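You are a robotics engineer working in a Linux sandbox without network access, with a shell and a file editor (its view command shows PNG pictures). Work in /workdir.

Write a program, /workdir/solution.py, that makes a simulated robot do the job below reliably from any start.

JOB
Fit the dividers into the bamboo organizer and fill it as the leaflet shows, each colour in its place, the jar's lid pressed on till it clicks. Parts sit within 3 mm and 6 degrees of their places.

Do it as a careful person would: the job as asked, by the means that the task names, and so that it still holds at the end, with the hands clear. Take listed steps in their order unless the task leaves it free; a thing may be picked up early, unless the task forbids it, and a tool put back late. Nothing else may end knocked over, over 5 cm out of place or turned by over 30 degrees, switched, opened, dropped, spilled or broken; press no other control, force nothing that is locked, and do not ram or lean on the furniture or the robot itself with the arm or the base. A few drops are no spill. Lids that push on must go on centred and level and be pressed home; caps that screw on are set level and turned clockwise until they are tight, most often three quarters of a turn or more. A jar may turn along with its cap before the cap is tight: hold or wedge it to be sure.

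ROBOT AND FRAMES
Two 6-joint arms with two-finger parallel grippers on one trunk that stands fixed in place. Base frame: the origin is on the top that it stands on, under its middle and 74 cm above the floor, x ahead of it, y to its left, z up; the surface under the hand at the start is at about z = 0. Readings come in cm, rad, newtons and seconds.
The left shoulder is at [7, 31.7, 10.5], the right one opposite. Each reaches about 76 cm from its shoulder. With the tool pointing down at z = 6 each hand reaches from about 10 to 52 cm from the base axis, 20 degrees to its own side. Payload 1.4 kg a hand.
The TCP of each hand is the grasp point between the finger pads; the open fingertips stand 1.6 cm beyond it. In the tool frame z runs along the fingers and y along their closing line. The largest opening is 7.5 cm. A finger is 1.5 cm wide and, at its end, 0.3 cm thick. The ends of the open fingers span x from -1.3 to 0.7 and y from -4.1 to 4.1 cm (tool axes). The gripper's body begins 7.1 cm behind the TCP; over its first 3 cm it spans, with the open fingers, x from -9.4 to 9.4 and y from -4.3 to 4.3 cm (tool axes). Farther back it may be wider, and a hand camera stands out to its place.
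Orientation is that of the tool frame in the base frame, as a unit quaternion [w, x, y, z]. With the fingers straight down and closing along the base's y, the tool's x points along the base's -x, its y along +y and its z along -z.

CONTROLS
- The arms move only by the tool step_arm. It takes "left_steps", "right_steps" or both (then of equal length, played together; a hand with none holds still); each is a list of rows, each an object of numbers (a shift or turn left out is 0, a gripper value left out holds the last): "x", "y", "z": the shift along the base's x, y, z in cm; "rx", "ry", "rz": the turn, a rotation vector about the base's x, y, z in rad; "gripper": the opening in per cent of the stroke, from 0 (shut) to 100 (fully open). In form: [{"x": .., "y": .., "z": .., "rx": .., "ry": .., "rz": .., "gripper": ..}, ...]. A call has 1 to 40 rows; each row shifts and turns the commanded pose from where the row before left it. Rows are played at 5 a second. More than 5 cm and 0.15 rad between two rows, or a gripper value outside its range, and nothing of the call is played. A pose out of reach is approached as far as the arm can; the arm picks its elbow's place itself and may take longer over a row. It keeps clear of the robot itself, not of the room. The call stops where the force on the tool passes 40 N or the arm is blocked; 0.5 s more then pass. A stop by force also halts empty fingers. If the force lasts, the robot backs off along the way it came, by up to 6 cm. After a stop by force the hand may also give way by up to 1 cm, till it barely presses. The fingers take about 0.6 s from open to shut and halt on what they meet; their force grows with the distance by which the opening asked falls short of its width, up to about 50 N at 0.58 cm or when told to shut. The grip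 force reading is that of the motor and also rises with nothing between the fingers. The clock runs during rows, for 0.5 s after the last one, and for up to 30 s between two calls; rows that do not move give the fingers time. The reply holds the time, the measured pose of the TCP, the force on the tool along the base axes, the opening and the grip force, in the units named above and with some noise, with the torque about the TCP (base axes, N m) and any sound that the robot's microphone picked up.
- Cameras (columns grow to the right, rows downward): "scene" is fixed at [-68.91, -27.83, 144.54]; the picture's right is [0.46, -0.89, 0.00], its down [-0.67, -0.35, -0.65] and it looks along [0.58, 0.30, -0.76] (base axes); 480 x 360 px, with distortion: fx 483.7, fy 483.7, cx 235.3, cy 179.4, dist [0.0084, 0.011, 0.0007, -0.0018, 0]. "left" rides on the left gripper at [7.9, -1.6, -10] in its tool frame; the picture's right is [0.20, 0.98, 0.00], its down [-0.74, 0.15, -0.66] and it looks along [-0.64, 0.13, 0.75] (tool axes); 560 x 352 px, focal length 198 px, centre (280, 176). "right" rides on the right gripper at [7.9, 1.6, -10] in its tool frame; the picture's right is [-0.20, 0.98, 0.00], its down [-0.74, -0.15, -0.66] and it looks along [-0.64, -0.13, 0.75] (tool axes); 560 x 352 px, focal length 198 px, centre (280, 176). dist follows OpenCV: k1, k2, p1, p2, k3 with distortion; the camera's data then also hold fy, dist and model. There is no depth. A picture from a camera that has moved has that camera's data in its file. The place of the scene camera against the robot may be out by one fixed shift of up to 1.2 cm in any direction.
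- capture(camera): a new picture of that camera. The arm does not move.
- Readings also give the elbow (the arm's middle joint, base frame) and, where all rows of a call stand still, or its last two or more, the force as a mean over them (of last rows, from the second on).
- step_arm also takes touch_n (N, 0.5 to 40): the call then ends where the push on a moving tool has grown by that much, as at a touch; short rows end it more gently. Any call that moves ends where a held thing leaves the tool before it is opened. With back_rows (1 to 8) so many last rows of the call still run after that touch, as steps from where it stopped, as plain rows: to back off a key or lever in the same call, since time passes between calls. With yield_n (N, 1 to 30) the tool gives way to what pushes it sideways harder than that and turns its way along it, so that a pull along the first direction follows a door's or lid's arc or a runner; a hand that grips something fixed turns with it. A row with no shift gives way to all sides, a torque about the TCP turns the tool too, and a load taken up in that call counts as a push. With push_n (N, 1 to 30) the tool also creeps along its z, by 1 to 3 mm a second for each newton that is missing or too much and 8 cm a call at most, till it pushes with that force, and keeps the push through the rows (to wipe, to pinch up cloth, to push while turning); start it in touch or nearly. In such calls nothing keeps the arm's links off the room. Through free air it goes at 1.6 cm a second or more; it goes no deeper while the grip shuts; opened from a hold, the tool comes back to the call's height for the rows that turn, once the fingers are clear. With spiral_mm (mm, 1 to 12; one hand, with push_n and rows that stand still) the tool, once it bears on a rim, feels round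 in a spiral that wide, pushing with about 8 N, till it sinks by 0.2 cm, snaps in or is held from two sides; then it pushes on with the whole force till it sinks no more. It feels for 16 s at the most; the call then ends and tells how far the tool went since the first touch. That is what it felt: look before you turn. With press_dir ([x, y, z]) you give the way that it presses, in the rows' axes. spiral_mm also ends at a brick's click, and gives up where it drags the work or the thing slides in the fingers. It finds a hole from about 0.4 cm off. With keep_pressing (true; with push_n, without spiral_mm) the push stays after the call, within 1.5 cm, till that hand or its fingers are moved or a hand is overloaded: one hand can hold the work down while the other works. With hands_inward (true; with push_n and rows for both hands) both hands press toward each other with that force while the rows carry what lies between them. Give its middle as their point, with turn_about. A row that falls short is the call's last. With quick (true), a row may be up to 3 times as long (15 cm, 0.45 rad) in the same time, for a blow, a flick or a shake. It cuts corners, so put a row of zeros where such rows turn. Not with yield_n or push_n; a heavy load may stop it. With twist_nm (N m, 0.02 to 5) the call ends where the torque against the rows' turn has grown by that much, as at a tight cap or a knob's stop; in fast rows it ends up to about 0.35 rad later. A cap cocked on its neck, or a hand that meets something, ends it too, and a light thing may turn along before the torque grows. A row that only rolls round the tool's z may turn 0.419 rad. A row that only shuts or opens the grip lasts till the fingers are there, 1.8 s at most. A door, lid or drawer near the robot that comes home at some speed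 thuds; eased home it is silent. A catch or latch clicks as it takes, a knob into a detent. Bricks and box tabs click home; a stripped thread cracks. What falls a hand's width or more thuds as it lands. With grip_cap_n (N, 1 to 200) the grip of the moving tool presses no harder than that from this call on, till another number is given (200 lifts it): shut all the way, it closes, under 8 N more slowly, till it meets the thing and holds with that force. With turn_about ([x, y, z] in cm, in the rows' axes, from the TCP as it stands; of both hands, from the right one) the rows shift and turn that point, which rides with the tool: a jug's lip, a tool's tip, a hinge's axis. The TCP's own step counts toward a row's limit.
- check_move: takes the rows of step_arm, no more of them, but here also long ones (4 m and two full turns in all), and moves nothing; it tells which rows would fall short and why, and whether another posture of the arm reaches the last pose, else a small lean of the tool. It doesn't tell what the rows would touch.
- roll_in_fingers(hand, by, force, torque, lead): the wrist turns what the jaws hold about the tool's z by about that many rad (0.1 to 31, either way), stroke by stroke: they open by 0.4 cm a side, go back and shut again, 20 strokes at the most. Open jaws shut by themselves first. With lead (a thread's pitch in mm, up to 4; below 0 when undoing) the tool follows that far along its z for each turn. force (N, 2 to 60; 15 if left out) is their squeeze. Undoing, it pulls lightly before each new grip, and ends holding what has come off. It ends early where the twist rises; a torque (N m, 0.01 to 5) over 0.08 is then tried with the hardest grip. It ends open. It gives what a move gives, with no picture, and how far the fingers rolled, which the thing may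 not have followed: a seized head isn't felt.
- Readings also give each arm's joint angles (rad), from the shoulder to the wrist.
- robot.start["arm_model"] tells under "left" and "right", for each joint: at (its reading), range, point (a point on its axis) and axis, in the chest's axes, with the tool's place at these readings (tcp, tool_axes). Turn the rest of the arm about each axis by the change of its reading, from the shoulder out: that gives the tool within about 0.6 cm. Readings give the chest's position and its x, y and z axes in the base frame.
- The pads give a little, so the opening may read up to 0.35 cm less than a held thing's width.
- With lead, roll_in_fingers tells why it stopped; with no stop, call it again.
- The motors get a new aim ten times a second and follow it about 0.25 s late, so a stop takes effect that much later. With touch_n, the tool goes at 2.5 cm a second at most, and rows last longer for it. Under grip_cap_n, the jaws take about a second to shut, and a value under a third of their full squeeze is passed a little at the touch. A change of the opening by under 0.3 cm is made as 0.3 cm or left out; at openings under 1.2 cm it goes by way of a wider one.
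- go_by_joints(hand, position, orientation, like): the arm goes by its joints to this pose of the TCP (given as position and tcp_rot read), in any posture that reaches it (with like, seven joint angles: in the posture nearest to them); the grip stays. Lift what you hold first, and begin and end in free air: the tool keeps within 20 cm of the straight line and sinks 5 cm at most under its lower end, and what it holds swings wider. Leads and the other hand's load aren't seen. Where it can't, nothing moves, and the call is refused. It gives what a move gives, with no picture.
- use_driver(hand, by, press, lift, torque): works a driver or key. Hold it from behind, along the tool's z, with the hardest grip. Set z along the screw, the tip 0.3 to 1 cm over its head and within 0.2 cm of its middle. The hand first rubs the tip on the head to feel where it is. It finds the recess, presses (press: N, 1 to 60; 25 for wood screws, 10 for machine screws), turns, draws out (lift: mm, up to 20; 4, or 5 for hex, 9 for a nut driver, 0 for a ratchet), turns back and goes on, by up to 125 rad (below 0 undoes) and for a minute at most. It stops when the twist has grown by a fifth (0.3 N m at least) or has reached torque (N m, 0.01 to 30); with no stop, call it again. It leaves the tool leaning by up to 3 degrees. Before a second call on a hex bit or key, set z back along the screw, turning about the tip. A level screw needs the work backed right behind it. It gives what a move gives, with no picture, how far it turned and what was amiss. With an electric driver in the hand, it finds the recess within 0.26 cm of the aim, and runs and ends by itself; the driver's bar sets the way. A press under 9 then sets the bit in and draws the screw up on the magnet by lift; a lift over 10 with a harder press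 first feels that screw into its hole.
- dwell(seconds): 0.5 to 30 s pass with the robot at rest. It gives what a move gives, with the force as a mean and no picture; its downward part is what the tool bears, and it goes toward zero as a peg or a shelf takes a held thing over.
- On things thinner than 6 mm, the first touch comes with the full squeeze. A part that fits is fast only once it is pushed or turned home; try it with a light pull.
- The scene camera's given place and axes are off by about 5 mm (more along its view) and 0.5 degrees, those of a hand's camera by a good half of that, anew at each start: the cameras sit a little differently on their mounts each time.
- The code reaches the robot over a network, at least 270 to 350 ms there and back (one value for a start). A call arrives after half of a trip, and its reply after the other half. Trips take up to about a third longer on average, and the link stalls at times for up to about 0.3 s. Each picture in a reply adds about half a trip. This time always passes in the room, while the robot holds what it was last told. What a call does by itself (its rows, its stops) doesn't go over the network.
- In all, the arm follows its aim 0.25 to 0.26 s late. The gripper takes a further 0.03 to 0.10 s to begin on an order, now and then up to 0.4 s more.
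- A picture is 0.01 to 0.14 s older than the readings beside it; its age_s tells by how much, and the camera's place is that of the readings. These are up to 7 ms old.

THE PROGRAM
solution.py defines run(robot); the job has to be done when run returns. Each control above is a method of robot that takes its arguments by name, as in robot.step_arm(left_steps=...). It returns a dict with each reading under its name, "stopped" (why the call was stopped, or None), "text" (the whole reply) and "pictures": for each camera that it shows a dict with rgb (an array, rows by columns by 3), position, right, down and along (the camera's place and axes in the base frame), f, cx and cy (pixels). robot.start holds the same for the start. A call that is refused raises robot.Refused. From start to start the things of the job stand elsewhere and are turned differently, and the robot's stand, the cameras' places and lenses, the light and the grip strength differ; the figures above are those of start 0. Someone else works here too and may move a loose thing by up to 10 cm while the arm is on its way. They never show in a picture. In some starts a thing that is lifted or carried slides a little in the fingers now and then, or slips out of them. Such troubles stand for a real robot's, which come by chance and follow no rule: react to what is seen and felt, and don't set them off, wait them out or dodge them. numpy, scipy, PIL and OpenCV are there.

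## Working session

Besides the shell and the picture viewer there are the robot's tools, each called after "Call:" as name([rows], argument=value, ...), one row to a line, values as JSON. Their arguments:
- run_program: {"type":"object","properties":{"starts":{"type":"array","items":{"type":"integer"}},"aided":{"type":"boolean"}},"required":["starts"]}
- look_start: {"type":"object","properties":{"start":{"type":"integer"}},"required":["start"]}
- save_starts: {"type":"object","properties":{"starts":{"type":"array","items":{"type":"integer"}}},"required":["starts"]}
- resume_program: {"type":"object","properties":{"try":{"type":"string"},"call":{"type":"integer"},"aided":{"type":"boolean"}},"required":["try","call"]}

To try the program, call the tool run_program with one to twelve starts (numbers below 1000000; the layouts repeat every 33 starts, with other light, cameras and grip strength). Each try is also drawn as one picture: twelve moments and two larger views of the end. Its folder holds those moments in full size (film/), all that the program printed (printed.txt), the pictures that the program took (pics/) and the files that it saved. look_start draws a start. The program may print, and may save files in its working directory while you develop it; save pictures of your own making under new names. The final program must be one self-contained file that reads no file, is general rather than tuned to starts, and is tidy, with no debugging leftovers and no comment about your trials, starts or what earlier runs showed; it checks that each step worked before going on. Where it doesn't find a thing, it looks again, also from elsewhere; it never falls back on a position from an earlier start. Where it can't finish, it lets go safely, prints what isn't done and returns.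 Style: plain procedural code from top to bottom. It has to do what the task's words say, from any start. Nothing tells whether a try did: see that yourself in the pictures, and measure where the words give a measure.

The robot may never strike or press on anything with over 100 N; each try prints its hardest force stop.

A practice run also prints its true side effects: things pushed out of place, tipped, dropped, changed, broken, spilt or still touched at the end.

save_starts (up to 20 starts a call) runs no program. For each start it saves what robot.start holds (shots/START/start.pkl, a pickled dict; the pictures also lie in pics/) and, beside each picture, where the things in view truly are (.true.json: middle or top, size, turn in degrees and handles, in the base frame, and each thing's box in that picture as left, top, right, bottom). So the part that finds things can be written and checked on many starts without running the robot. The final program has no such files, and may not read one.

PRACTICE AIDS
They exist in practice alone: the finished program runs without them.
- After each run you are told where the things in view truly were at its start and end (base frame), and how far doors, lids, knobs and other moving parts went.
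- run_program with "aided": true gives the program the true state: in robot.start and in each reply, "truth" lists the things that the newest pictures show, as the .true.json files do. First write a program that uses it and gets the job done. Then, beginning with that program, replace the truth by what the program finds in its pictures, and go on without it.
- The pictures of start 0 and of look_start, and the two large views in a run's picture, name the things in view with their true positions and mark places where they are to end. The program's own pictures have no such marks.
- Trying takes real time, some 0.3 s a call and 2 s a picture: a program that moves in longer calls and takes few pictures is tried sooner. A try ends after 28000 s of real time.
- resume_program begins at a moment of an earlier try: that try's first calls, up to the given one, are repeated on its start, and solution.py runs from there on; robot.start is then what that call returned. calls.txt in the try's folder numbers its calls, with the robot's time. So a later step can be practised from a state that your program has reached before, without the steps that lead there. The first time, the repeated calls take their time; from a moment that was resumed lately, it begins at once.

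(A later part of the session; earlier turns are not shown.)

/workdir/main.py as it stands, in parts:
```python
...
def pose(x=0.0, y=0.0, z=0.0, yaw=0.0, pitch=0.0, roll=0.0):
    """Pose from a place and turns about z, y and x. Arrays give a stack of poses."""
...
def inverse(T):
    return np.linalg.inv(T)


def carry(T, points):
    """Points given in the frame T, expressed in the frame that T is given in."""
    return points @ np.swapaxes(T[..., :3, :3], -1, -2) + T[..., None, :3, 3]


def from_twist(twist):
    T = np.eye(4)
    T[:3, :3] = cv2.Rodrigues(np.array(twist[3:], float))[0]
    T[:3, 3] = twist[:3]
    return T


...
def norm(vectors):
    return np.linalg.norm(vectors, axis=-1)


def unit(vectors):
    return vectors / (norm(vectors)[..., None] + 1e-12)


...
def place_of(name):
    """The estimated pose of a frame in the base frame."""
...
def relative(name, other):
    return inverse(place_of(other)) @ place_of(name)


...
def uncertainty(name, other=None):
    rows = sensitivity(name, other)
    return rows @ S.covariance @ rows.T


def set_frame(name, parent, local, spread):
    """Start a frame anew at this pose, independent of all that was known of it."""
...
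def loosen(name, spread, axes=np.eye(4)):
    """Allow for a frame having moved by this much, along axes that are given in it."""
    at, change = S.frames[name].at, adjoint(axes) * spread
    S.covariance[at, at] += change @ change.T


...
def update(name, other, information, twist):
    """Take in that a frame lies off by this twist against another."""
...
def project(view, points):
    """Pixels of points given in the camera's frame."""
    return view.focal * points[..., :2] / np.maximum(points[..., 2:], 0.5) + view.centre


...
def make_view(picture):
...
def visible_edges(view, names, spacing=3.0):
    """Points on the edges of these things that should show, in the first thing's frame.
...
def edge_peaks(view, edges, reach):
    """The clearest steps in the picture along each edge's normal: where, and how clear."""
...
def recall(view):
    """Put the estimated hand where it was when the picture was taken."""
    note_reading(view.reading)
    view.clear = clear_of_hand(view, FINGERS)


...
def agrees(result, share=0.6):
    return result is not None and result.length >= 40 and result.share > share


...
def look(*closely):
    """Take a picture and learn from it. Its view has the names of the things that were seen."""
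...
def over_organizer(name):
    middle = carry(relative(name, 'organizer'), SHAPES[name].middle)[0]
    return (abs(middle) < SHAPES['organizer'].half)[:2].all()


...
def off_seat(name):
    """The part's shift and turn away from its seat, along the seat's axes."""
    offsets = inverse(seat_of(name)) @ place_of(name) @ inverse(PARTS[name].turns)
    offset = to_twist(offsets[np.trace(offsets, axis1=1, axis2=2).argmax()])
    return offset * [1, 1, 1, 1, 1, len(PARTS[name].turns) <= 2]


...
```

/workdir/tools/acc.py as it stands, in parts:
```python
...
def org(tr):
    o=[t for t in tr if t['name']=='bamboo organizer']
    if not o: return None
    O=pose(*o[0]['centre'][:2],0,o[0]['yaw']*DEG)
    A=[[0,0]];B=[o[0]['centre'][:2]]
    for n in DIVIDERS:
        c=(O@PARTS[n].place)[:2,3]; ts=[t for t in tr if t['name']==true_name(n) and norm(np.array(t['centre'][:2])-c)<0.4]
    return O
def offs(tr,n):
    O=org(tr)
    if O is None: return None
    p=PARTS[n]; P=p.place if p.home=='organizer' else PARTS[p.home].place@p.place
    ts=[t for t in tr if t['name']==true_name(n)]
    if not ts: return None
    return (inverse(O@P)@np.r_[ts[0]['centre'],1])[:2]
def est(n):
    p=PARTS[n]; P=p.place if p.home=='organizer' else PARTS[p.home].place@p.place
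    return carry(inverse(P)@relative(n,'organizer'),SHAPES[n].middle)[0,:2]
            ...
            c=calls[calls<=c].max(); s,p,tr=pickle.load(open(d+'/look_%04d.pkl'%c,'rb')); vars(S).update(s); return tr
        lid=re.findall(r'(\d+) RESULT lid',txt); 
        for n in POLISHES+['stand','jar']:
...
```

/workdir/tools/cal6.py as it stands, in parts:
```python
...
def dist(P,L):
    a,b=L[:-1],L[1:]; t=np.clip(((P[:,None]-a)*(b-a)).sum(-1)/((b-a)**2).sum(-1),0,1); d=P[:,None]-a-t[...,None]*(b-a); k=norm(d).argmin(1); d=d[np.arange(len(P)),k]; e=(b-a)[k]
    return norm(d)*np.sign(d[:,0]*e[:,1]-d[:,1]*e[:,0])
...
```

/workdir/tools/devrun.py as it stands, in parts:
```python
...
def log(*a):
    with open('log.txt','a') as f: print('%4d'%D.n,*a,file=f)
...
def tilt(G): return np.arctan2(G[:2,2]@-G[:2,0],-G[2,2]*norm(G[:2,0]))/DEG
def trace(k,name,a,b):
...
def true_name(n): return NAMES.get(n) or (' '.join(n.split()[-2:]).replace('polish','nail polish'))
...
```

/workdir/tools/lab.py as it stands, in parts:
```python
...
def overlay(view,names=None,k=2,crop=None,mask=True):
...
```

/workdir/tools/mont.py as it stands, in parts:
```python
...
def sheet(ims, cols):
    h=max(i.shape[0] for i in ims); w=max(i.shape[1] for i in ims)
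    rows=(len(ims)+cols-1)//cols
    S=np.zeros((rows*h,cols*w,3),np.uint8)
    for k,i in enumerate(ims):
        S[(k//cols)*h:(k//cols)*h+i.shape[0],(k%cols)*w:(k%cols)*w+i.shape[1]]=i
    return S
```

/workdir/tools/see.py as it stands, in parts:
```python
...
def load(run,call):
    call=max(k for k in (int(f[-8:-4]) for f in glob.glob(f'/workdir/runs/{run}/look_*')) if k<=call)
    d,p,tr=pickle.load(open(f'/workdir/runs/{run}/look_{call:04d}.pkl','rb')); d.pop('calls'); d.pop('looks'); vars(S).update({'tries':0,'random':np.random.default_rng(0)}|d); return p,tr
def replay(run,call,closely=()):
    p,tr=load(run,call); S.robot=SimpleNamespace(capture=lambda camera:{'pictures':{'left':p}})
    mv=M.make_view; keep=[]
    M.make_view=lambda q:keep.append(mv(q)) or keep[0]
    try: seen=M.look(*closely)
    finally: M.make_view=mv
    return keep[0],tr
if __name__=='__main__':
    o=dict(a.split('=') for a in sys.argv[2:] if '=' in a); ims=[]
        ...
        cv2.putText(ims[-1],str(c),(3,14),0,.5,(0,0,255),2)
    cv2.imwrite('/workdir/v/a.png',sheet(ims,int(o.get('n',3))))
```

```bash
cd /workdir/tools && cat > bias2.py <<'EOF'
import pickle,numpy as np
np.set_printoptions(precision=2,suppress=True,linewidth=200)
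B=pickle.load(open('/tmp/bias.pkl','rb'))
for name in ['red polish','teal polish','yellow polish','blue polish','stand','jar']:
    print('==',name)
    b=[x for x in B if x['name']==name]
    E=np.array([x['e'] for x in b]); eye=np.array([x['eye'] for x in b]); d=np.linalg.norm(eye[:,:2],axis=1); u=eye[:,:2]/d[:,None]
    al=(E*u).sum(1); ac=E[:,1]*u[:,0]-E[:,0]*u[:,1]; ang=np.degrees(np.arctan2(d,eye[:,2]-5)); dist=np.linalg.norm(eye-[0,0,5],axis=1)
    sd=np.array([np.sqrt(np.trace(x['C'])) for x in b])
    print('n',len(b),'mean xy',E.mean(0),'std',E.std(0))
    for lo,hi in ((0,15),(15,25),(25,35),(35,45),(45,90)):
        m=(ang>=lo)&(ang<hi)
        if m.sum()>3: print(' view angle',lo,hi,'n',m.sum(),'dist %.0f'%dist[m].mean(),'toward cam %.3f+-%.3f across %.3f+-%.3f sd %.3f'%(al[m].mean(),al[m].std(),ac[m].mean(),ac[m].std(),np.median(sd[m])))
    for run in sorted({x['run'] for x in b}):
        m=np.array([x['run']==run for x in b]); print('   ',run,m.sum(),'mean',E[m].mean(0),'std',E[m].std(0),'eye',eye[m].mean(0).round(0))
EOF
python3 bias2.py
```

```text
== red polish
n 369 mean xy [0.05 0.02] std [0.08 0.07]
 view angle 0 15 n 24 dist 16 toward cam 0.049+-0.035 across 0.032+-0.044 sd 0.033
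 view angle 15 25 n 5 dist 16 toward cam -0.084+-0.010 across 0.078+-0.022 sd 0.032
 view angle 35 45 n 32 dist 19 toward cam 0.059+-0.068 across 0.016+-0.066 sd 0.052
 view angle 45 90 n 308 dist 25 toward cam 0.063+-0.085 across 0.006+-0.074 sd 0.131
    027_start34 49 mean [0.01 0.06] std [0.06 0.03] eye [16.  5. 18.]
    027_start45 27 mean [0.13 0.01] std [0.07 0.05] eye [16.  3. 20.]
    027_start56 34 mean [0.08 0.01] std [0.07 0.03] eye [17.  5. 18.]
    027_start86 32 mean [0.05 0.03] std [0.08 0.1 ] eye [16.  7. 19.]
    027_start91 34 mean [ 0.08 -0.08] std [0.06 0.02] eye [16.  7. 19.]
    027_start94 36 mean [0.1  0.08] std [0.09 0.04] eye [19.  7. 18.]
    030_start36 27 mean [ 0.11 -0.05] std [0.05 0.04] eye [14. 14. 15.]
    030_start38 50 mean [ 0.01 -0.01] std [0.06 0.07] eye [15. 14. 15.]
    030_start42 28 mean [0.09 0.08] std [0.07 0.05] eye [18.  7. 18.]
    030_start47 19 mean [-0.01  0.02] std [0.07 0.06] eye [14.  9. 17.]
    030_start63 33 mean [-0.01  0.11] std [0.06 0.04] eye [19.  6. 17.]
== teal polish
n 342 mean xy [0.01 0.05] std [0.07 0.07]
 view angle 0 15 n 7 dist 19 toward cam -0.021+-0.017 across 0.055+-0.026 sd 0.035
 view angle 15 25 n 11 dist 16 toward cam -0.004+-0.025 across 0.040+-0.040 sd 0.028
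 view angle 25 35 n 13 dist 16 toward cam 0.044+-0.044 across 0.070+-0.037 sd 0.031
 view angle 35 45 n 65 dist 18 toward cam 0.022+-0.071 across 0.011+-0.068 sd 0.048
 view angle 45 90 n 246 dist 23 toward cam 0.037+-0.073 across 0.042+-0.077 sd 0.107
    027_start34 45 mean [-0.05  0.1 ] std [0.05 0.06] eye [14.  5. 18.]
    027_start45 25 mean [0.01 0.06] std [0.07 0.07] eye [11.  3. 19.]
    027_start56 20 mean [ 0.03 -0.03] std [0.05 0.04] eye [ 8.  3. 19.]
    027_start86 30 mean [0.05 0.06] std [0.04 0.09] eye [13.  7. 19.]
    027_start91 28 mean [ 0.12 -0.06] std [0.05 0.03] eye [15.  8. 18.]
    027_start94 36 mean [0.02 0.06] std [0.06 0.05] eye [15.  6. 18.]
    030_start36 26 mean [0.06 0.  ] std [0.05 0.04] eye [12. 13. 16.]
    030_start38 45 mean [-0.05  0.05] std [0.04 0.06] eye [10. 13. 15.]
    030_start42 36 mean [0.06 0.08] std [0.06 0.04] eye [16.  9. 17.]
    030_start47 19 mean [-0.    0.04] std [0.03 0.04] eye [11. 10. 18.]
    030_start63 32 mean [-0.05  0.07] std [0.05 0.05] eye [14.  8. 17.]
== yellow polish
n 240 mean xy [0.06 0.02] std [0.07 0.07]
 view angle 35 45 n 14 dist 18 toward cam -0.011+-0.057 across -0.019+-0.080 sd 0.050
 view angle 45 90 n 223 dist 26 toward cam 0.063+-0.071 across 0.013+-0.073 sd 0.132
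    027_start34 25 mean [0.01 0.03] std [0.06 0.04] eye [20.  3. 18.]
    027_start45 7 mean [ 0.05 -0.02] std [0.06 0.06] eye [18.  4. 20.]
    027_start56 21 mean [ 0.14 -0.05] std [0.09 0.02] eye [17.  2. 17.]
    027_start86 25 mean [0.03 0.11] std [0.09 0.09] eye [20.  6. 18.]
    027_start91 9 mean [ 0.07 -0.09] std [0.05 0.04] eye [23.  9. 18.]
    027_start94 26 mean [0.11 0.06] std [0.06 0.02] eye [22.  3. 18.]
    030_start36 25 mean [ 0.08 -0.05] std [0.06 0.04] eye [20.  9. 17.]
    030_start38 46 mean [0.02 0.01] std [0.04 0.05] eye [15. 11. 15.]
    030_start42 20 mean [0.05 0.07] std [0.05 0.03] eye [22.  8. 18.]
    030_start47 13 mean [0.02 0.05] std [0.06 0.06] eye [17.  4. 19.]
    030_start63 23 mean [0.07 0.05] std [0.04 0.03] eye [20.  7. 18.]
== blue polish
n 340 mean xy [-0.    0.01] std [0.07 0.07]
 view angle 35 45 n 32 dist 19 toward cam -0.060+-0.062 across 0.006+-0.065 sd 0.056
 view angle 45 90 n 308 dist 24 toward cam 0.003+-0.069 across 0.019+-0.062 sd 0.107
    027_start34 39 mean [-0.05 -0.01] std [0.06 0.04] eye [18. -0. 18.]
    027_start45 21 mean [-0.01  0.02] std [0.04 0.05] eye [19. -1. 20.]
    027_start56 28 mean [ 0.09 -0.02] std [0.05 0.04] eye [18. -2. 18.]
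    027_start86 31 mean [0.02 0.07] std [0.04 0.05] eye [18.  4. 18.]
    027_start91 21 mean [ 0.04 -0.08] std [0.05 0.03] eye [19.  1. 18.]
    027_start94 34 mean [0.02 0.07] std [0.07 0.03] eye [19.  1. 19.]
    030_start36 30 mean [ 0.02 -0.01] std [0.04 0.04] eye [17.  7. 17.]
    030_start38 44 mean [-0.05 -0.04] std [0.06 0.06] eye [13.  9. 15.]
    030_start42 30 mean [0.01 0.08] std [0.05 0.05] eye [18.  4. 19.]
    030_start47 26 mean [-0.04 -0.01] std [0.07 0.04] eye [18.  4. 19.]
    030_start63 36 mean [-0.02  0.06] std [0.05 0.04] eye [17.  3. 18.]
== stand
n 379 mean xy [0.02 0.01] std [0.07 0.07]
 view angle 15 25 n 8 dist 14 toward cam -0.067+-0.053 across -0.009+-0.046 sd 0.027
 view angle 25 35 n 54 dist 17 toward cam 0.040+-0.071 across 0.016+-0.055 sd 0.020
 view angle 35 45 n 134 dist 19 toward cam 0.028+-0.061 across 0.021+-0.071 sd 0.024
 view angle 45 90 n 183 dist 21 toward cam 0.003+-0.071 across -0.007+-0.068 sd 0.036
    027_start34 43 mean [-0.06  0.09] std [0.06 0.05] eye [10.  2. 18.]
    027_start45 32 mean [0.01 0.08] std [0.05 0.04] eye [12.  4. 20.]
    027_start56 28 mean [ 0.06 -0.07] std [0.02 0.01] eye [11.  2. 18.]
    027_start86 31 mean [-0.02  0.05] std [0.06 0.03] eye [11.  5. 19.]
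    027_start91 32 mean [ 0.06 -0.01] std [0.03 0.04] eye [12.  5. 19.]
    027_start94 34 mean [0.09 0.06] std [0.03 0.04] eye [11.  4. 19.]
    030_start36 36 mean [ 0.1  -0.02] std [0.02 0.04] eye [10. 12. 17.]
    030_start38 38 mean [-0.05 -0.03] std [0.03 0.07] eye [ 7. 14. 16.]
    030_start42 39 mean [-0.01  0.02] std [0.06 0.03] eye [12.  6. 18.]
    030_start47 36 mean [ 0.07 -0.03] std [0.02 0.04] eye [12.  7. 19.]
    030_start63 30 mean [-0.05 -0.02] std [0.03 0.03] eye [11.  3. 19.]
== jar
n 49 mean xy [ 0.03 -0.  ] std [0.07 0.07]
 view angle 25 35 n 5 dist 17 toward cam 0.037+-0.022 across -0.010+-0.057 sd 0.029
 view angle 35 45 n 40 dist 17 toward cam 0.019+-0.083 across 0.011+-0.052 sd 0.031
 view angle 45 90 n 4 dist 16 toward cam 0.117+-0.019 across 0.006+-0.020 sd 0.030
    027_start34 5 mean [-0.09  0.11] std [0.03 0.02] eye [ 9. -5. 18.]
    027_start45 2 mean [-0.07  0.05] std [0.01 0.  ] eye [11.  0. 20.]
    027_start56 2 mean [ 0.09 -0.16] std [0.01 0.01] eye [ 9. -7. 17.]
    027_start86 5 mean [0.05 0.03] std [0.01 0.01] eye [ 8. -5. 18.]
    027_start91 5 mean [ 0.04 -0.09] std [0.02 0.01] eye [ 9. -3. 18.]
    027_start94 6 mean [0.04 0.06] std [0.01 0.03] eye [ 9. -4. 18.]
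    030_start36 5 mean [ 0. -0.] std [0.02 0.03] eye [11.  3. 18.]
    030_start38 2 mean [-0.03  0.01] std [0.   0.02] eye [ 7.  8. 18.]
    030_start42 8 mean [ 0.12 -0.02] std [0.03 0.03] eye [10. -3. 17.]
    030_start47 6 mean [ 0.01 -0.03] std [0.03 0.01] eye [10.  0. 19.]
    030_start63 3 mean [ 0.08 -0.05] std [0.01 0.01] eye [10. -3. 19.]
```

```bash
cd /workdir/tools && cat > rel.py <<'EOF'
"""rel.py RUN... : true against estimated offsets just before and after release"""
from acc import *
for run in sys.argv[1:]:
  for d in sorted(glob.glob(f'/workdir/runs/{run}*')):
    txt=open(d+'/log.txt').read(); calls=np.array(sorted(int(f[-8:-4]) for f in glob.glob(d+'/look_*')))
    print('==',d[-11:])
    for n in POLISHES+['stand','jar']:
        for m in re.findall(r'(\d+) SITS '+n,txt)[:2]:
            c=int(m); res=re.findall(r'(\d+) RESULT '+n,txt)
            if not res or c>int(res[0]): continue
            after=None
            for k in calls[calls<=c][::-1]:
                s,p,tr=pickle.load(open(d+'/look_%04d.pkl'%k,'rb')); vars(S).update(s)
                if S.held==n: break
                after=offs(tr,n); Hafter=place_of('hand')
            S.robot=SimpleNamespace(capture=lambda camera:{'pictures':{'left':p}}); v=look('organizer')
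            t=[t for t in tr if t['name']==true_name(n)][0]; H=relative('hand','organizer'); h=-H[:2,0]/norm(H[:2,0]); R=np.array([h,[-h[1],h[0]]])
            a=offs(tr,n); e=est(n); o=off_seat(n)
            print('%-13s tilt %2.0f hd %4.0f inhand true'%(n,tilt(H),np.arctan2(h[1],h[0])/DEG),R@a,'t%d'%t['tilt'],'z%.1f'%(t['foot_top_z'][0]),'est',R@e,'foot',R@o[:2],'t%.1f'%(norm(o[3:5])/DEG),'seen',int(n in v.seen),'| after',R@after,'%.2f'%norm(after))
EOF
export OMP_NUM_THREADS=1; time python3 rel.py 030 027
```

```text
== 030_start36
red polish    tilt 32 hd -150 inhand true [-0.18 -0.23] t0 z1.1 est [-0.13 -0.14] foot [-0.12 -0.15] t0.2 seen 1 | after [-0.18 -0.23] 0.29
teal polish   tilt 31 hd -135 inhand true [-0.22 -0.12] t1 z1.2 est [-0.15 -0.1 ] foot [-0.14 -0.1 ] t0.1 seen 0 | after [-0.22 -0.12] 0.26
yellow polish tilt 32 hd -150 inhand true [ 0.23 -0.04] t0 z0.8 est [0.21 0.02] foot [0.23 0.02] t0.3 seen 1 | after [-0.21 -0.09] 0.23
blue polish   tilt 24 hd -165 inhand true [-0.11 -0.3 ] t1 z0.9 est [-0.15 -0.23] foot [-0.19 -0.26] t0.7 seen 1 | after [-0.05 -0.08] 0.10
stand         tilt 15 hd -180 inhand true [-0.08 -0.23] t1 z1.2 est [-0.14 -0.18] foot [-0.16 -0.2 ] t0.6 seen 1 | after [ 0.06 -0.19] 0.20
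jar           tilt 16 hd -180 inhand true [-0.17 -0.19] t0 z1.2 est [-0.1  -0.28] foot [-0.07 -0.3 ] t0.7 seen 1 | after [-0.17  0.03] 0.17
== 030_start38
red polish    tilt 39 hd -135 inhand true [-0.5  -0.07] t1 z0.9 est [-0.1  -0.05] foot [-0.11 -0.06] t0.2 seen 1 | after [-0.5  -0.07] 0.50
teal polish   tilt 41 hd -135 inhand true [-0.28 -0.14] t1 z1.0 est [-0.02 -0.13] foot [-0.03 -0.13] t0.2 seen 1 | after [-0.21 -0.07] 0.22
yellow polish tilt 31 hd -135 inhand true [-0.07 -0.07] t1 z0.9 est [ 0.01 -0.06] foot [-0.06 -0.06] t1.0 seen 1 | after [-0.21 -0.07] 0.22
blue polish   tilt 32 hd -135 inhand true [-0.28 -0.14] t0 z0.7 est [-0.18 -0.18] foot [-0.2  -0.18] t0.2 seen 1 | after [-0.28 -0.14] 0.32
blue polish   tilt 32 hd -135 inhand true [-0.28 -0.14] t0 z0.7 est [-0.18 -0.18] foot [-0.2  -0.18] t0.2 seen 1 | after [-0.28 -0.14] 0.32
stand         tilt 31 hd -180 inhand true [-0.  -0.3] t1 z1.2 est [ 0.09 -0.16] foot [ 0.08 -0.17] t0.4 seen 1 | after [-0.1 -0.2] 0.22
jar           tilt 16 hd -150 inhand true [-0.06 -0.31] t1 z1.4 est [-0.06 -0.23] foot [-0.07 -0.25] t0.3 seen 1 | after [-0.01 -0.22] 0.22
== 030_start42
red polish    tilt 16 hd -135 inhand true [-0.18  0.06] t0 z1.3 est [-0.14  0.03] foot [-0.14  0.05] t0.2 seen 1 | after [-0.15  0.15] 0.21
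teal polish   tilt 14 hd -165 inhand true [0.11 0.13] t3 z0.7 est [-0.07  0.01] foot [-0.07 -0.  ] t0.2 seen 1 | after [-0.09  0.08] 0.12
yellow polish tilt 17 hd  180 inhand true [-0.05  0.11] t1 z1.2 est [-0.    0.06] foot [0.01 0.06] t0.2 seen 1 | after [-0.    0.02] 0.02
blue polish   tilt 17 hd  180 inhand true [0.02 0.03] t1 z1.3 est [-0.03 -0.02] foot [-0.03 -0.01] t0.1 seen 1 | after [0.02 0.03] 0.04
stand         tilt 16 hd  180 inhand true [-0.07  0.04] t0 z1.1 est [-0.08 -0.02] foot [-0.08 -0.02] t0.1 seen 1 | after [-0.02 -0.05] 0.05
jar           tilt 16 hd  150 inhand true [-0.06 -0.08] t1 z0.8 est [-0.1  -0.11] foot [-0.12 -0.1 ] t0.2 seen 1 | after [ 0.08 -0.05] 0.09
== 030_start43
== 030_start47
red polish    tilt 34 hd -135 inhand true [-0.65  0.1 ] t2 z1.4 est [-0.14 -0.03] foot [-0.21 -0.01] t1.1 seen 1 | after [-0.52  0.04] 0.52
teal polish   tilt 24 hd -135 inhand true [-0.19  0.1 ] t0 z0.7 est [-0.07  0.  ] foot [-0.07 -0.  ] t0.1 seen 1 | after [-0.07  0.04] 0.08
yellow polish tilt 23 hd -165 inhand true [-0.47 -0.02] t1 z0.8 est [-0.29 -0.06] foot [-0.3  -0.06] t0.2 seen 1 | after [-0.19 -0.  ] 0.19
blue polish   tilt 15 hd -150 inhand true [-0.13  0.02] t1 z1.2 est [-0.01 -0.02] foot [ 0.03 -0.02] t0.5 seen 1 | after [-0.27  0.04] 0.27
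stand         tilt 16 hd -180 inhand true [-0.26 -0.15] t0 z1.0 est [-0.19 -0.18] foot [-0.19 -0.2 ] t0.4 seen 1 | after [ 0.01 -0.06] 0.06
jar           tilt  9 hd -165 inhand true [-0.15 -0.07] t0 z1.2 est [-0.18 -0.01] foot [-0.14 -0.01] t0.7 seen 1 | after [-0.01 -0.06] 0.06
== 030_start63
red polish    tilt 16 hd  165 inhand true [-0.26 -0.09] t0 z1.2 est [-0.08 -0.1 ] foot [-0.09 -0.11] t0.2 seen 1 | after [-0.1   0.02] 0.10
teal polish   tilt 17 hd -180 inhand true [-0.34 -0.12] t1 z0.8 est [-0.2  -0.14] foot [-0.23 -0.14] t0.4 seen 1 | after [-0.03 -0.13] 0.14
yellow polish tilt 16 hd  180 inhand true [-0.04 -0.15] t0 z1.4 est [ 0.05 -0.15] foot [ 0.06 -0.14] t0.2 seen 1 | after [-0.07 -0.05] 0.09
blue polish   tilt 40 hd  166 inhand true [-0.37 -0.12] t1 z1.0 est [-0.09 -0.01] foot [-0.09  0.01] t0.3 seen 1 | after [-0.31 -0.21] 0.38
blue polish   tilt 40 hd  166 inhand true [-0.37 -0.12] t1 z1.0 est [-0.09 -0.01] foot [-0.09  0.01] t0.3 seen 1 | after [-0.31 -0.21] 0.38
stand         tilt  8 hd  180 inhand true [-0.09 -0.09] t0 z1.1 est [-0.06 -0.04] foot [-0.05 -0.04] t0.1 seen 1 | after [-0.06 -0.19] 0.20
jar           tilt 16 hd  135 inhand true [ 0.   -0.26] t0 z1.2 est [-0.02 -0.2 ] foot [-0.02 -0.2 ] t0.1 seen 1 | after [-0.04 -0.13] 0.14
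== 027_start34
red polish    tilt 17 hd -150 inhand true [-0.14  0.05] t1 z1.3 est [-0.01 -0.04] foot [-0.05 -0.04] t0.5 seen 1 | after [-0.04  0.06] 0.07
teal polish   tilt -12 hd  -45 inhand true [0.12 0.07] t0 z0.8 est [0.09 0.09] foot [0.09 0.09] t0.1 seen 1 | after [0.12 0.07] 0.14
yellow polish tilt 16 hd -180 inhand true [-0.21 -0.01] t1 z0.9 est [-0.09 -0.05] foot [-0.11 -0.06] t0.3 seen 1 | after [-0.07 -0.04] 0.08
blue polish   tilt 17 hd  165 inhand true [-0.27  0.07] t1 z1.2 est [-0.2   0.03] foot [-0.2   0.04] t0.2 seen 1 | after [-0.19 -0.14] 0.24
stand         tilt  8 hd  180 inhand true [-0.12  0.07] t0 z1.1 est [-0.13  0.02] foot [-0.12  0.03] t0.2 seen 1 | after [-0.04  0.13] 0.13
jar           tilt  8 hd  150 inhand true [-0.19 -0.01] t1 z1.2 est [-0.06 -0.1 ] foot [-0.05 -0.1 ] t0.2 seen 1 | after [-0.23 -0.1 ] 0.25
== 027_start45
red polish    tilt 16 hd -150 inhand true [-0.07  0.16] t0 z1.5 est [0.03 0.05] foot [0.04 0.04] t0.2 seen 1 | after [-0.09  0.07] 0.11
teal polish   tilt 15 hd  180 inhand true [0.05 0.28] t1 z1.1 est [0.05 0.22] foot [0.11 0.23] t0.9 seen 1 | after [-0.2   0.08] 0.22
yellow polish tilt -11 hd   75 inhand true [-0.07 -0.04] t1 z0.8 est [-0.06 -0.06] foot [-0.04 -0.05] t0.3 seen 1 | after [-0.21 -0.02] 0.21
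blue polish   tilt 17 hd  165 inhand true [-0.23  0.06] t1 z1.3 est [-0.11  0.03] foot [-0.1   0.04] t0.2 seen 1 | after [-0.03 -0.05] 0.06
stand         tilt  8 hd  180 inhand true [0.2  0.19] t0 z1.0 est [0.1  0.17] foot [0.11 0.16] t0.3 seen 1 | after [-0.17  0.01] 0.17
jar           tilt  8 hd  150 inhand true [-0.31  0.24] t0 z0.8 est [-0.19  0.19] foot [-0.19  0.2 ] t0.1 seen 1 | after [-0.29  0.1 ] 0.31
== 027_start56
red polish    tilt 16 hd -150 inhand true [-0.13  0.03] t1 z1.3 est [-0.08  0.04] foot [-0.09  0.03] t0.2 seen 1 | after [-0.03  0.02] 0.03
teal polish   tilt 17 hd  165 inhand true [-0.12 -0.04] t1 z1.2 est [-0.02  0.03] foot [-0.03  0.03] t0.2 seen 1 | after [-0.12 -0.04] 0.13
yellow polish tilt -12 hd   75 inhand true [-0.16  0.19] t1 z1.0 est [-0.12  0.1 ] foot [-0.09  0.12] t0.5 seen 1 | after [-0.22  0.27] 0.35
blue polish   tilt 17 hd -180 inhand true [-0.19  0.08] t1 z1.1 est [-0.2   0.14] foot [-0.2   0.13] t0.2 seen 1 | after [ 0.01 -0.16] 0.16
stand         tilt  8 hd -180 inhand true [ 0.05 -0.01] t0 z1.1 est [0.05 0.08] foot [0.07 0.07] t0.5 seen 1 | after [-0.17  0.01] 0.17
jar           tilt 16 hd  135 inhand true [-0.18  0.07] t0 z1.1 est [-0.12  0.11] foot [-0.12  0.11] t0.0 seen 1 | after [ 0.   -0.01] 0.01
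== 027_start86
red polish    tilt 15 hd -150 inhand true [-0.19  0.01] t1 z0.7 est [-0.12  0.06] foot [-0.11  0.07] t0.2 seen 1 | after [-0.09 -0.1 ] 0.13
teal polish   tilt 16 hd -150 inhand true [-0.07  0.  ] t1 z1.3 est [-0.    0.02] foot [-0.01  0.03] t0.2 seen 1 | after [-0.07  0.  ] 0.07
yellow polish tilt -11 hd   75 inhand true [-0.09 -0.07] t1 z1.3 est [-0.08 -0.05] foot [-0.1  -0.05] t0.3 seen 1 | after [ 0.04 -0.22] 0.23
blue polish   tilt 16 hd -180 inhand true [-0.16 -0.06] t1 z1.2 est [-0.09  0.  ] foot [-0.09 -0.  ] t0.1 seen 1 | after [-0.07 -0.01] 0.07
stand         tilt  8 hd  180 inhand true [-0.02  0.18] t0 z1.0 est [-0.01  0.16] foot [-0.01  0.16] t0.2 seen 1 | after [-0.12  0.1 ] 0.15
jar           tilt  8 hd  150 inhand true [-0.01 -0.1 ] t0 z1.1 est [ 0.07 -0.08] foot [ 0.07 -0.08] t0.1 seen 1 | after [-0.1  -0.05] 0.11
== 027_start91
red polish    tilt 16 hd -135 inhand true [-0.14 -0.1 ] t0 z1.4 est [-0.05  0.03] foot [-0.09  0.02] t0.5 seen 1 | after [-0.24 -0.07] 0.25
teal polish   tilt  1 hd  -45 inhand true [-0.24 -0.11] t1 z1.2 est [-0.11 -0.11] foot [-0.12 -0.13] t0.3 seen 1 | after [-0.24 -0.11] 0.27
yellow polish tilt 16 hd -165 inhand true [-0.12 -0.08] t1 z1.2 est [-0.12  0.04] foot [-0.14  0.03] t0.4 seen 1 | after [-0.12 -0.08] 0.15
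blue polish   tilt 17 hd  165 inhand true [-0.24 -0.11] t1 z1.3 est [-0.2   0.01] foot [-0.2   0.02] t0.2 seen 1 | after [-0.1  -0.12] 0.16
stand         tilt  8 hd -180 inhand true [-0.11 -0.12] t0 z1.2 est [-0.05 -0.06] foot [-0.05 -0.06] t0.2 seen 1 | after [0.02 0.06] 0.06
jar           tilt  8 hd  150 inhand true [-0.18  0.01] t0 z1.2 est [-0.12  0.01] foot [-0.13  0.01] t0.2 seen 1 | after [-0.1  -0.04] 0.11
== 027_start94
red polish    tilt 17 hd -135 inhand true [-0.21 -0.1 ] t1 z0.7 est [-0.14 -0.03] foot [-0.16 -0.03] t0.2 seen 1 | after [0.04 0.02] 0.04
teal polish   tilt 17 hd  150 inhand true [-0.23  0.02] t1 z0.8 est [-0.14  0.  ] foot [-0.12 -0.02] t0.4 seen 1 | after [-0.29 -0.06] 0.30
yellow polish tilt 17 hd -180 inhand true [0.01 0.1 ] t0 z0.9 est [0.04 0.08] foot [0.04 0.08] t0.1 seen 1 | after [-0.08  0.06] 0.10
blue polish   tilt 17 hd  165 inhand true [-0.18 -0.08] t1 z1.3 est [-0.09 -0.01] foot [-0.07 -0.03] t0.5 seen 1 | after [-0.03  0.05] 0.06
stand         tilt  8 hd  180 inhand true [0.25 0.12] t1 z0.9 est [0.2  0.07] foot [0.21 0.06] t0.3 seen 1 | after [0.02 0.12] 0.12
jar           tilt  9 hd  135 inhand true [-0.15  0.04] t1 z1.2 est [-0.11  0.03] foot [-0.12  0.03] t0.2 seen 1 | after [-0.15  0.04] 0.15
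real	0m24.531s
user	0m24.243s
sys	0m0.339s
```

```bash
cd /workdir/tools && cat > drift.py <<'EOF'
"""drift.py RUN... : in-hand estimate right after the grasp, at the end, and the truth (in camera-ray terms)"""
from acc import *
rows={}
for run in sys.argv[1:]:
  for d in sorted(glob.glob(f'/workdir/runs/{run}*')):
    calls=sorted(int(f[-8:-4]) for f in glob.glob(d+'/look_*')); cur=None
    for k in calls:
        s,p,tr=pickle.load(open(d+'/look_%04d.pkl'%k,'rb')); vars(S).update(s)
        n=S.held if S.held in PARTS else None
        if cur and n!=cur[0]:
            rows.setdefault(cur[0].split()[-1],[]).append(cur[1:]); cur=None
        if n:
            c=carry(relative(n,'hand'),SHAPES[n].middle)[0]; ray=unit(c-S.frames['camera'].local[:3,3]); side=np.cross([0,1,0],ray)
            if not cur: cur=[n,c,None,None,None]
            cur[2]=np.array([(c-cur[1])@ray,(c-cur[1])@unit(side)])
            if n not in DIVIDERS and org(tr) is not None and norm(off_seat(n)[:2])<1 and [t for t in tr if t['name']==true_name(n)]:
                t=[t for t in tr if t['name']==true_name(n)][0]; true=(inverse(org(tr))@np.r_[t['centre'],1])[:3]; e=carry(relative(n,'organizer'),SHAPES[n].middle)[0]-true
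                e=relative('organizer','hand')[:3,:3]@e; cur[3]=np.array([e@ray,e@unit(side),e[1]]); cur[4]=tilt(relative('hand','organizer'))
for k,v in rows.items():
    D_=np.array([x[1] for x in v]); print(k,len(v),'drift along ray, across',np.median(D_,0),'std',D_.std(0))
    for lo,hi in ((-40,5),(5,20),(20,50)):
        E=np.array([x[2] for x in v if x[2] is not None and lo<=x[3]<hi])
        if len(E): print('    tilt',lo,hi,len(E),'est-true along ray, across, y',np.median(E,0),'std',E.std(0),'drift',np.median([x[1] for x in v if x[2] is not None and lo<=x[3]<hi],0))
EOF
export OMP_NUM_THREADS=1; time python3 drift.py 030 027
```

```text
divider 87 drift along ray, across [ 0.03 -0.06] std [0.08 0.09]
polish 48 drift along ray, across [-0.01 -0.03] std [0.14 0.12]
    tilt -40 5 5 est-true along ray, across, y [ 0.12 -0.15  0.06] std [0.14 0.15 0.12] drift [-0.07  0.04]
    tilt 5 20 28 est-true along ray, across, y [ 0.14 -0.04 -0.01] std [0.1  0.06 0.11] drift [-0.   -0.04]
    tilt 20 50 13 est-true along ray, across, y [ 0.17 -0.    0.15] std [0.2  0.06 0.13] drift [0.02 0.  ]
stand 11 drift along ray, across [-0.05  0.01] std [0.07 0.06]
    tilt 5 20 10 est-true along ray, across, y [ 0.02 -0.01  0.  ] std [0.08 0.06 0.1 ] drift [-0.06  0.02]
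    tilt 20 50 1 est-true along ray, across, y [-0.06  0.1   0.34] std [0. 0. 0.] drift [ 0.06 -0.02]
lipstick 34 drift along ray, across [ 0.04 -0.04] std [0.16 0.15]
    tilt 5 20 27 est-true along ray, across, y [ 0.18 -0.03  0.03] std [0.12 0.12 0.11] drift [ 0.05 -0.04]
    tilt 20 50 7 est-true along ray, across, y [0.16 0.02 0.04] std [0.21 0.2  0.14] drift [-0.01 -0.02]
jar 11 drift along ray, across [ 0.04 -0.07] std [0.12 0.19]
    tilt 5 20 11 est-true along ray, across, y [ 0.16 -0.06  0.05] std [0.06 0.08 0.13] drift [ 0.04 -0.07]
lid 11 drift along ray, across [ 0.09 -0.06] std [0.09 0.07]
    tilt 5 20 10 est-true along ray, across, y [0.14 0.   0.04] std [0.07 0.07 0.13] drift [ 0.09 -0.06]
    tilt 20 50 1 est-true along ray, across, y [-0.3  -0.01 -0.13] std [0. 0. 0.] drift [-0.2  -0.11]
real	0m3.234s
user	0m0.931s
sys	0m0.858s
```

```bash
cd /workdir/tools && cat > prof.py <<'EOF'
"""prof.py RUN... : outline residuals of round parts at their true poses near the organizer"""
from acc import *
out=[]
for run in sys.argv[1:]:
  for d in sorted(glob.glob(f'/workdir/runs/{run}*')):
    txt=open(d+'/log.txt').read(); calls=sorted(int(f[-8:-4]) for f in glob.glob(d+'/look_*'))
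    m=re.findall(r'(\d+) RESULT short',txt); lid=re.findall(r'(\d+) RESULT lid',txt)
    if not m or not lid: continue
    for c in calls:
        if c<int(m[0]) or c>int(lid[0])+16: continue
        s,p,tr=pickle.load(open(d+'/look_%04d.pkl'%c,'rb')); vars(S).update(s)
        if not tr or org(tr) is None: continue
        view=make_view(p); recall(view)
        if norm(relative('organizer','camera')[:3,3])>25: continue
        names=[]
        for n in POLISHES+LIPSTICKS+['stand','jar','lid']:
            ts=[t for t in tr if t['name']==true_name(n)]
            if ts and ts[0]['tilt']<=1 and S.frames[n].parent is not None:
                t=ts[0]; T=inverse(org(tr))@pose(*t['centre'],t['yaw']*DEG)@pose(z=-SHAPES[n].half[2])
                if S.frames[n].parent!='hand' and n!='lid': T[2,3]=(PARTS[n].place if PARTS[n].home=='organizer' else PARTS['stand'].place@PARTS[n].place)[2,3]
                if n=='stand' or n==S.held and not over_organizer(n): continue
                set_frame(n,'organizer',T,EXACT); names.append(n)
        for n in DIVIDERS: set_frame(n,'organizer',PARTS[n].place,EXACT)
        loosen('organizer',np.repeat([0.3,0.01],3))
        for _ in range(2):
            r=fit(view,['organizer']+DIVIDERS)
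            if not agrees(r): break
            S.frames['organizer'].local=S.frames['organizer'].local@from_twist(np.linalg.solve(r.information+inverse(uncertainty('organizer','camera')),r.information@r.twist))
        else:
            for n in names+['organizer']:
                e=visible_edges(view,[n])
                if len(e.points)<10: continue
                o,cl=edge_peaks(view,e,3); dep=carry(relative(n,'camera'),e.points)[:,2]
                # direction of the edge: upright (silhouette) or level (rim)
                up=np.einsum('ni,ni->n',e.normals,unit(e.motion[:,:,2]))
                ok=(cl[0]>0.15)
                out.append((n,n==S.held,np.c_[e.points,o[0]*dep/view.focal,o[0],up,e.inner,e.outer,dep][ok],d[-11:]))
pickle.dump(out,open('/tmp/prof.pkl','wb')); print(len(out))
EOF
export OMP_NUM_THREADS=1; time python3 prof.py 030 027
cat > prof2.py <<'EOF'
import pickle,numpy as np
np.set_printoptions(precision=2,suppress=True,linewidth=200)
P=pickle.load(open('/tmp/prof.pkl','rb'))
for kind in ('polish','lipstick','jar','lid'):
  for held in (True,False):
    A=[a for n,h,a,r in P if n.endswith(kind) and h==held]
    if not A: continue
    A=np.vstack(A); A=A[(A[:,6]!=A[:,7])&(A[:,8]<22)]; print('==',kind,'held' if held else 'seated',len(A))
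    side=abs(A[:,5])<0.45
    for z in np.arange(0,8.1,0.5):
        m=side&(abs(A[:,2]-z)<=0.25); u=(A[:,5]>0.8)&(abs(A[:,2]-z)<=0.25); w=(A[:,5]<-0.8)&(abs(A[:,2]-z)<=0.25)
        f=lambda m:'%6.3f(%5d)'%(np.median(A[m,3]),m.sum()) if m.sum()>25 else ' '*13
        if m.sum()+u.sum()+w.sum()>25: print('  z %.1f side'%z,f(m),'up',f(u),'down',f(w))
A=np.vstack([a for n,h,a,r in P if n=='organizer']); 
for z in (0,0.5,4.6):
    m=(abs(A[:,2]-z)<0.01)&(A[:,6]!=A[:,7]); print('org z',z,m.sum(),np.median(A[m,3]),np.median(A[m,4]))
EOF
python3 prof2.py
```

```text
2015
== polish held 6706
  z 0.0 side  0.020(  505) up               down -0.077(  904)
  z 0.5 side  0.018(  290) up               down              
  z 1.0 side -0.017(  301) up               down              
  z 1.5 side -0.038(  323) up               down              
  z 2.0 side -0.056(  370) up               down              
  z 2.5 side -0.047(  368) up               down              
  z 3.0 side -0.008( 1010) up               down              
  z 4.5 side  0.031(   85) up               down              
  z 8.0 side               up -0.021(  853) down              
== polish seated 21886
  z 0.0 side -0.066(   38) up               down -0.011(   47)
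  z 1.5 side -0.115(   57) up               down              
  z 2.0 side -0.081(  113) up               down              
  z 2.5 side -0.073(  282) up               down              
  z 3.0 side -0.010( 1859) up  0.009(  309) down              
  z 3.5 side               up  0.054(  143) down              
  z 4.0 side               up  0.041(   37) down              
  z 4.5 side  0.063(  481) up               down              
  z 5.0 side  0.064( 1482) up               down              
  z 5.5 side  0.045( 1642) up               down              
  z 6.0 side  0.032( 1698) up               down              
  z 6.5 side  0.021( 1701) up               down              
  z 7.0 side  0.022( 1744) up               down              
  z 7.5 side  0.020( 1744) up               down              
  z 8.0 side  0.015( 1387) up -0.017( 3255) down              
== lipstick held 2366
  z 0.0 side -0.040(  109) up               down -0.007(  142)
  z 0.5 side -0.007(   96) up               down              
  z 1.0 side -0.027(  123) up               down              
  z 1.5 side -0.005(  134) up               down              
  z 2.0 side  0.054(   78) up               down              
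  z 2.5 side -0.069(  264) up               down -0.026(  370)
  z 3.0 side -0.008(  210) up               down              
  z 3.5 side -0.011(  175) up               down              
  z 4.0 side -0.027(   55) up               down              
  z 7.0 side               up -0.036(  354) down              
== lipstick seated 6915
  z 1.5 side  0.050(   40) up               down              
  z 2.0 side  0.089(   53) up               down              
  z 2.5 side -0.080(  412) up               down  0.016(  374)
  z 3.0 side -0.060(  443) up               down              
  z 3.5 side -0.055(  447) up               down              
  z 4.0 side -0.029(  426) up               down              
  z 4.5 side -0.016(  428) up               down              
  z 5.0 side -0.019(  408) up               down              
  z 5.5 side -0.014(  436) up               down              
  z 6.0 side -0.010(  453) up               down              
  z 6.5 side -0.004(  490) up               down              
  z 7.0 side -0.015(  588) up -0.031( 1484) down              
== jar held 942
  z 0.0 side  0.042(   55) up               down -0.022(   68)
  z 0.5 side  0.060(   30) up               down              
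  z 1.0 side  0.027(   28) up               down              
  z 1.5 side  0.009(   37) up               down              
  z 2.0 side  0.033(   41) up               down              
  z 2.5 side  0.056(   52) up               down              
  z 3.0 side  0.033(   49) up               down              
  z 3.5 side  0.053(   45) up               down              
  z 4.0 side  0.070(   35) up               down              
  z 7.0 side               up -0.077(  406) down              
== jar seated 692
  z 2.0 side -0.034(   26) up               down              
  z 2.5 side  0.004(   47) up               down              
  z 3.0 side  0.035(   63) up               down              
  z 3.5 side  0.060(   59) up               down              
  z 4.0 side  0.062(   58) up               down              
  z 4.5 side  0.062(   61) up               down              
  z 5.0 side  0.055(   64) up               down              
  z 5.5 side  0.046(   50) up               down              
  z 6.0 side -0.005(   44) up               down              
  z 6.5 side -0.000(   70) up               down              
  z 7.0 side               up -0.084(   70) down              
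== lid held 1021
  z 0.0 side  0.031(   86) up               down -0.020(  290)
  z 1.5 side               up -0.078(  408) down              
== lid seated 642
  z 0.0 side  0.011(   30) up               down              
  z 1.5 side  0.000(   79) up -0.034(  301) down              
org z 0 3736 -0.013563046889230598 -0.17536518793530198
org z 0.5 7 0.010827021710601297 0.1597831881658211
org z 4.6 49385 0.010348488360918593 0.1309480230431378
real	2m37.288s
user	2m36.828s
sys	0m0.752s
```

```bash
cd /workdir/tools && export OMP_NUM_THREADS=1; grep 'closed\|over' ../runs/030_start47/log.txt | sed -n '12,24p' | cut -c1-60; cat > zoom.py <<'EOF'
from see import *
def zoom(run,call,name,k=6,pad=45):
    v,tr=replay(run,call,[name]); q=project(v,carry(relative(name,'camera'),SHAPES[name].middle))[0].astype(int)
    x0=int(np.clip(q[0]-pad,0,560-2*pad)); y0=int(np.clip(q[1]-pad-10,0,352-2*pad-20)); crop=(x0,y0,x0+2*pad,y0+2*pad+20)
    return overlay(v,[name],k=k,crop=crop,mask=False)
if __name__=='__main__':
    ims=[zoom(sys.argv[1],int(a.split(':')[0]),a.split(':')[1],k=5) for a in sys.argv[2:]]
    cv2.imwrite('/workdir/v/a.png',sheet(ims,4))
EOF
ls ../runs/030_start47/look_04[2-6]* | xargs -n1 basename | tr '\n' ' '
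```

```text
 346 over second cross divider [-0.18  0.01  5.15 -0.    5.4
 383 closed short divider 0.33 52.2
 396 over short divider [-0.16 -0.03  5.2   0.03  7.82 -0.06
 431 closed red polish 1.66 30.7
 448 over red polish [-0.02 -0.01  4.43 -0.21 -0.07 -0.  ] N
 480 closed teal polish 1.66 30.6
 494 over teal polish [-0.15 -0.12  4.63 -0.17  0.36 -0.  ] 
 541 closed yellow polish 1.66 31.0
 556 over yellow polish [-0.02 -0.06  4.52 -0.25  0.05 -0.  
 589 closed blue polish 1.66 30.5
 602 over blue polish [-0.17 -0.08  4.69 -0.2   0.44  0.  ] 
 648 closed stand 3.55 30.9
 663 over stand [ 0.03  0.02  4.38  0.11 -0.05  0.1 ] None
look_0422.pkl look_0425.pkl look_0427.pkl look_0429.pkl look_0433.pkl look_0437.pkl look_0440.pkl look_0445.pkl look_0456.pkl look_0465.pkl 
```

```bash
cd /workdir/tools && export OMP_NUM_THREADS=1; python3 zoom.py 030_start47 "425:red polish" "429:red polish" "433:red polish" "445:red polish" "456:red polish" "465:red polish" "536:yellow polish" "543:yellow polish"
```

```text
(no output)
```

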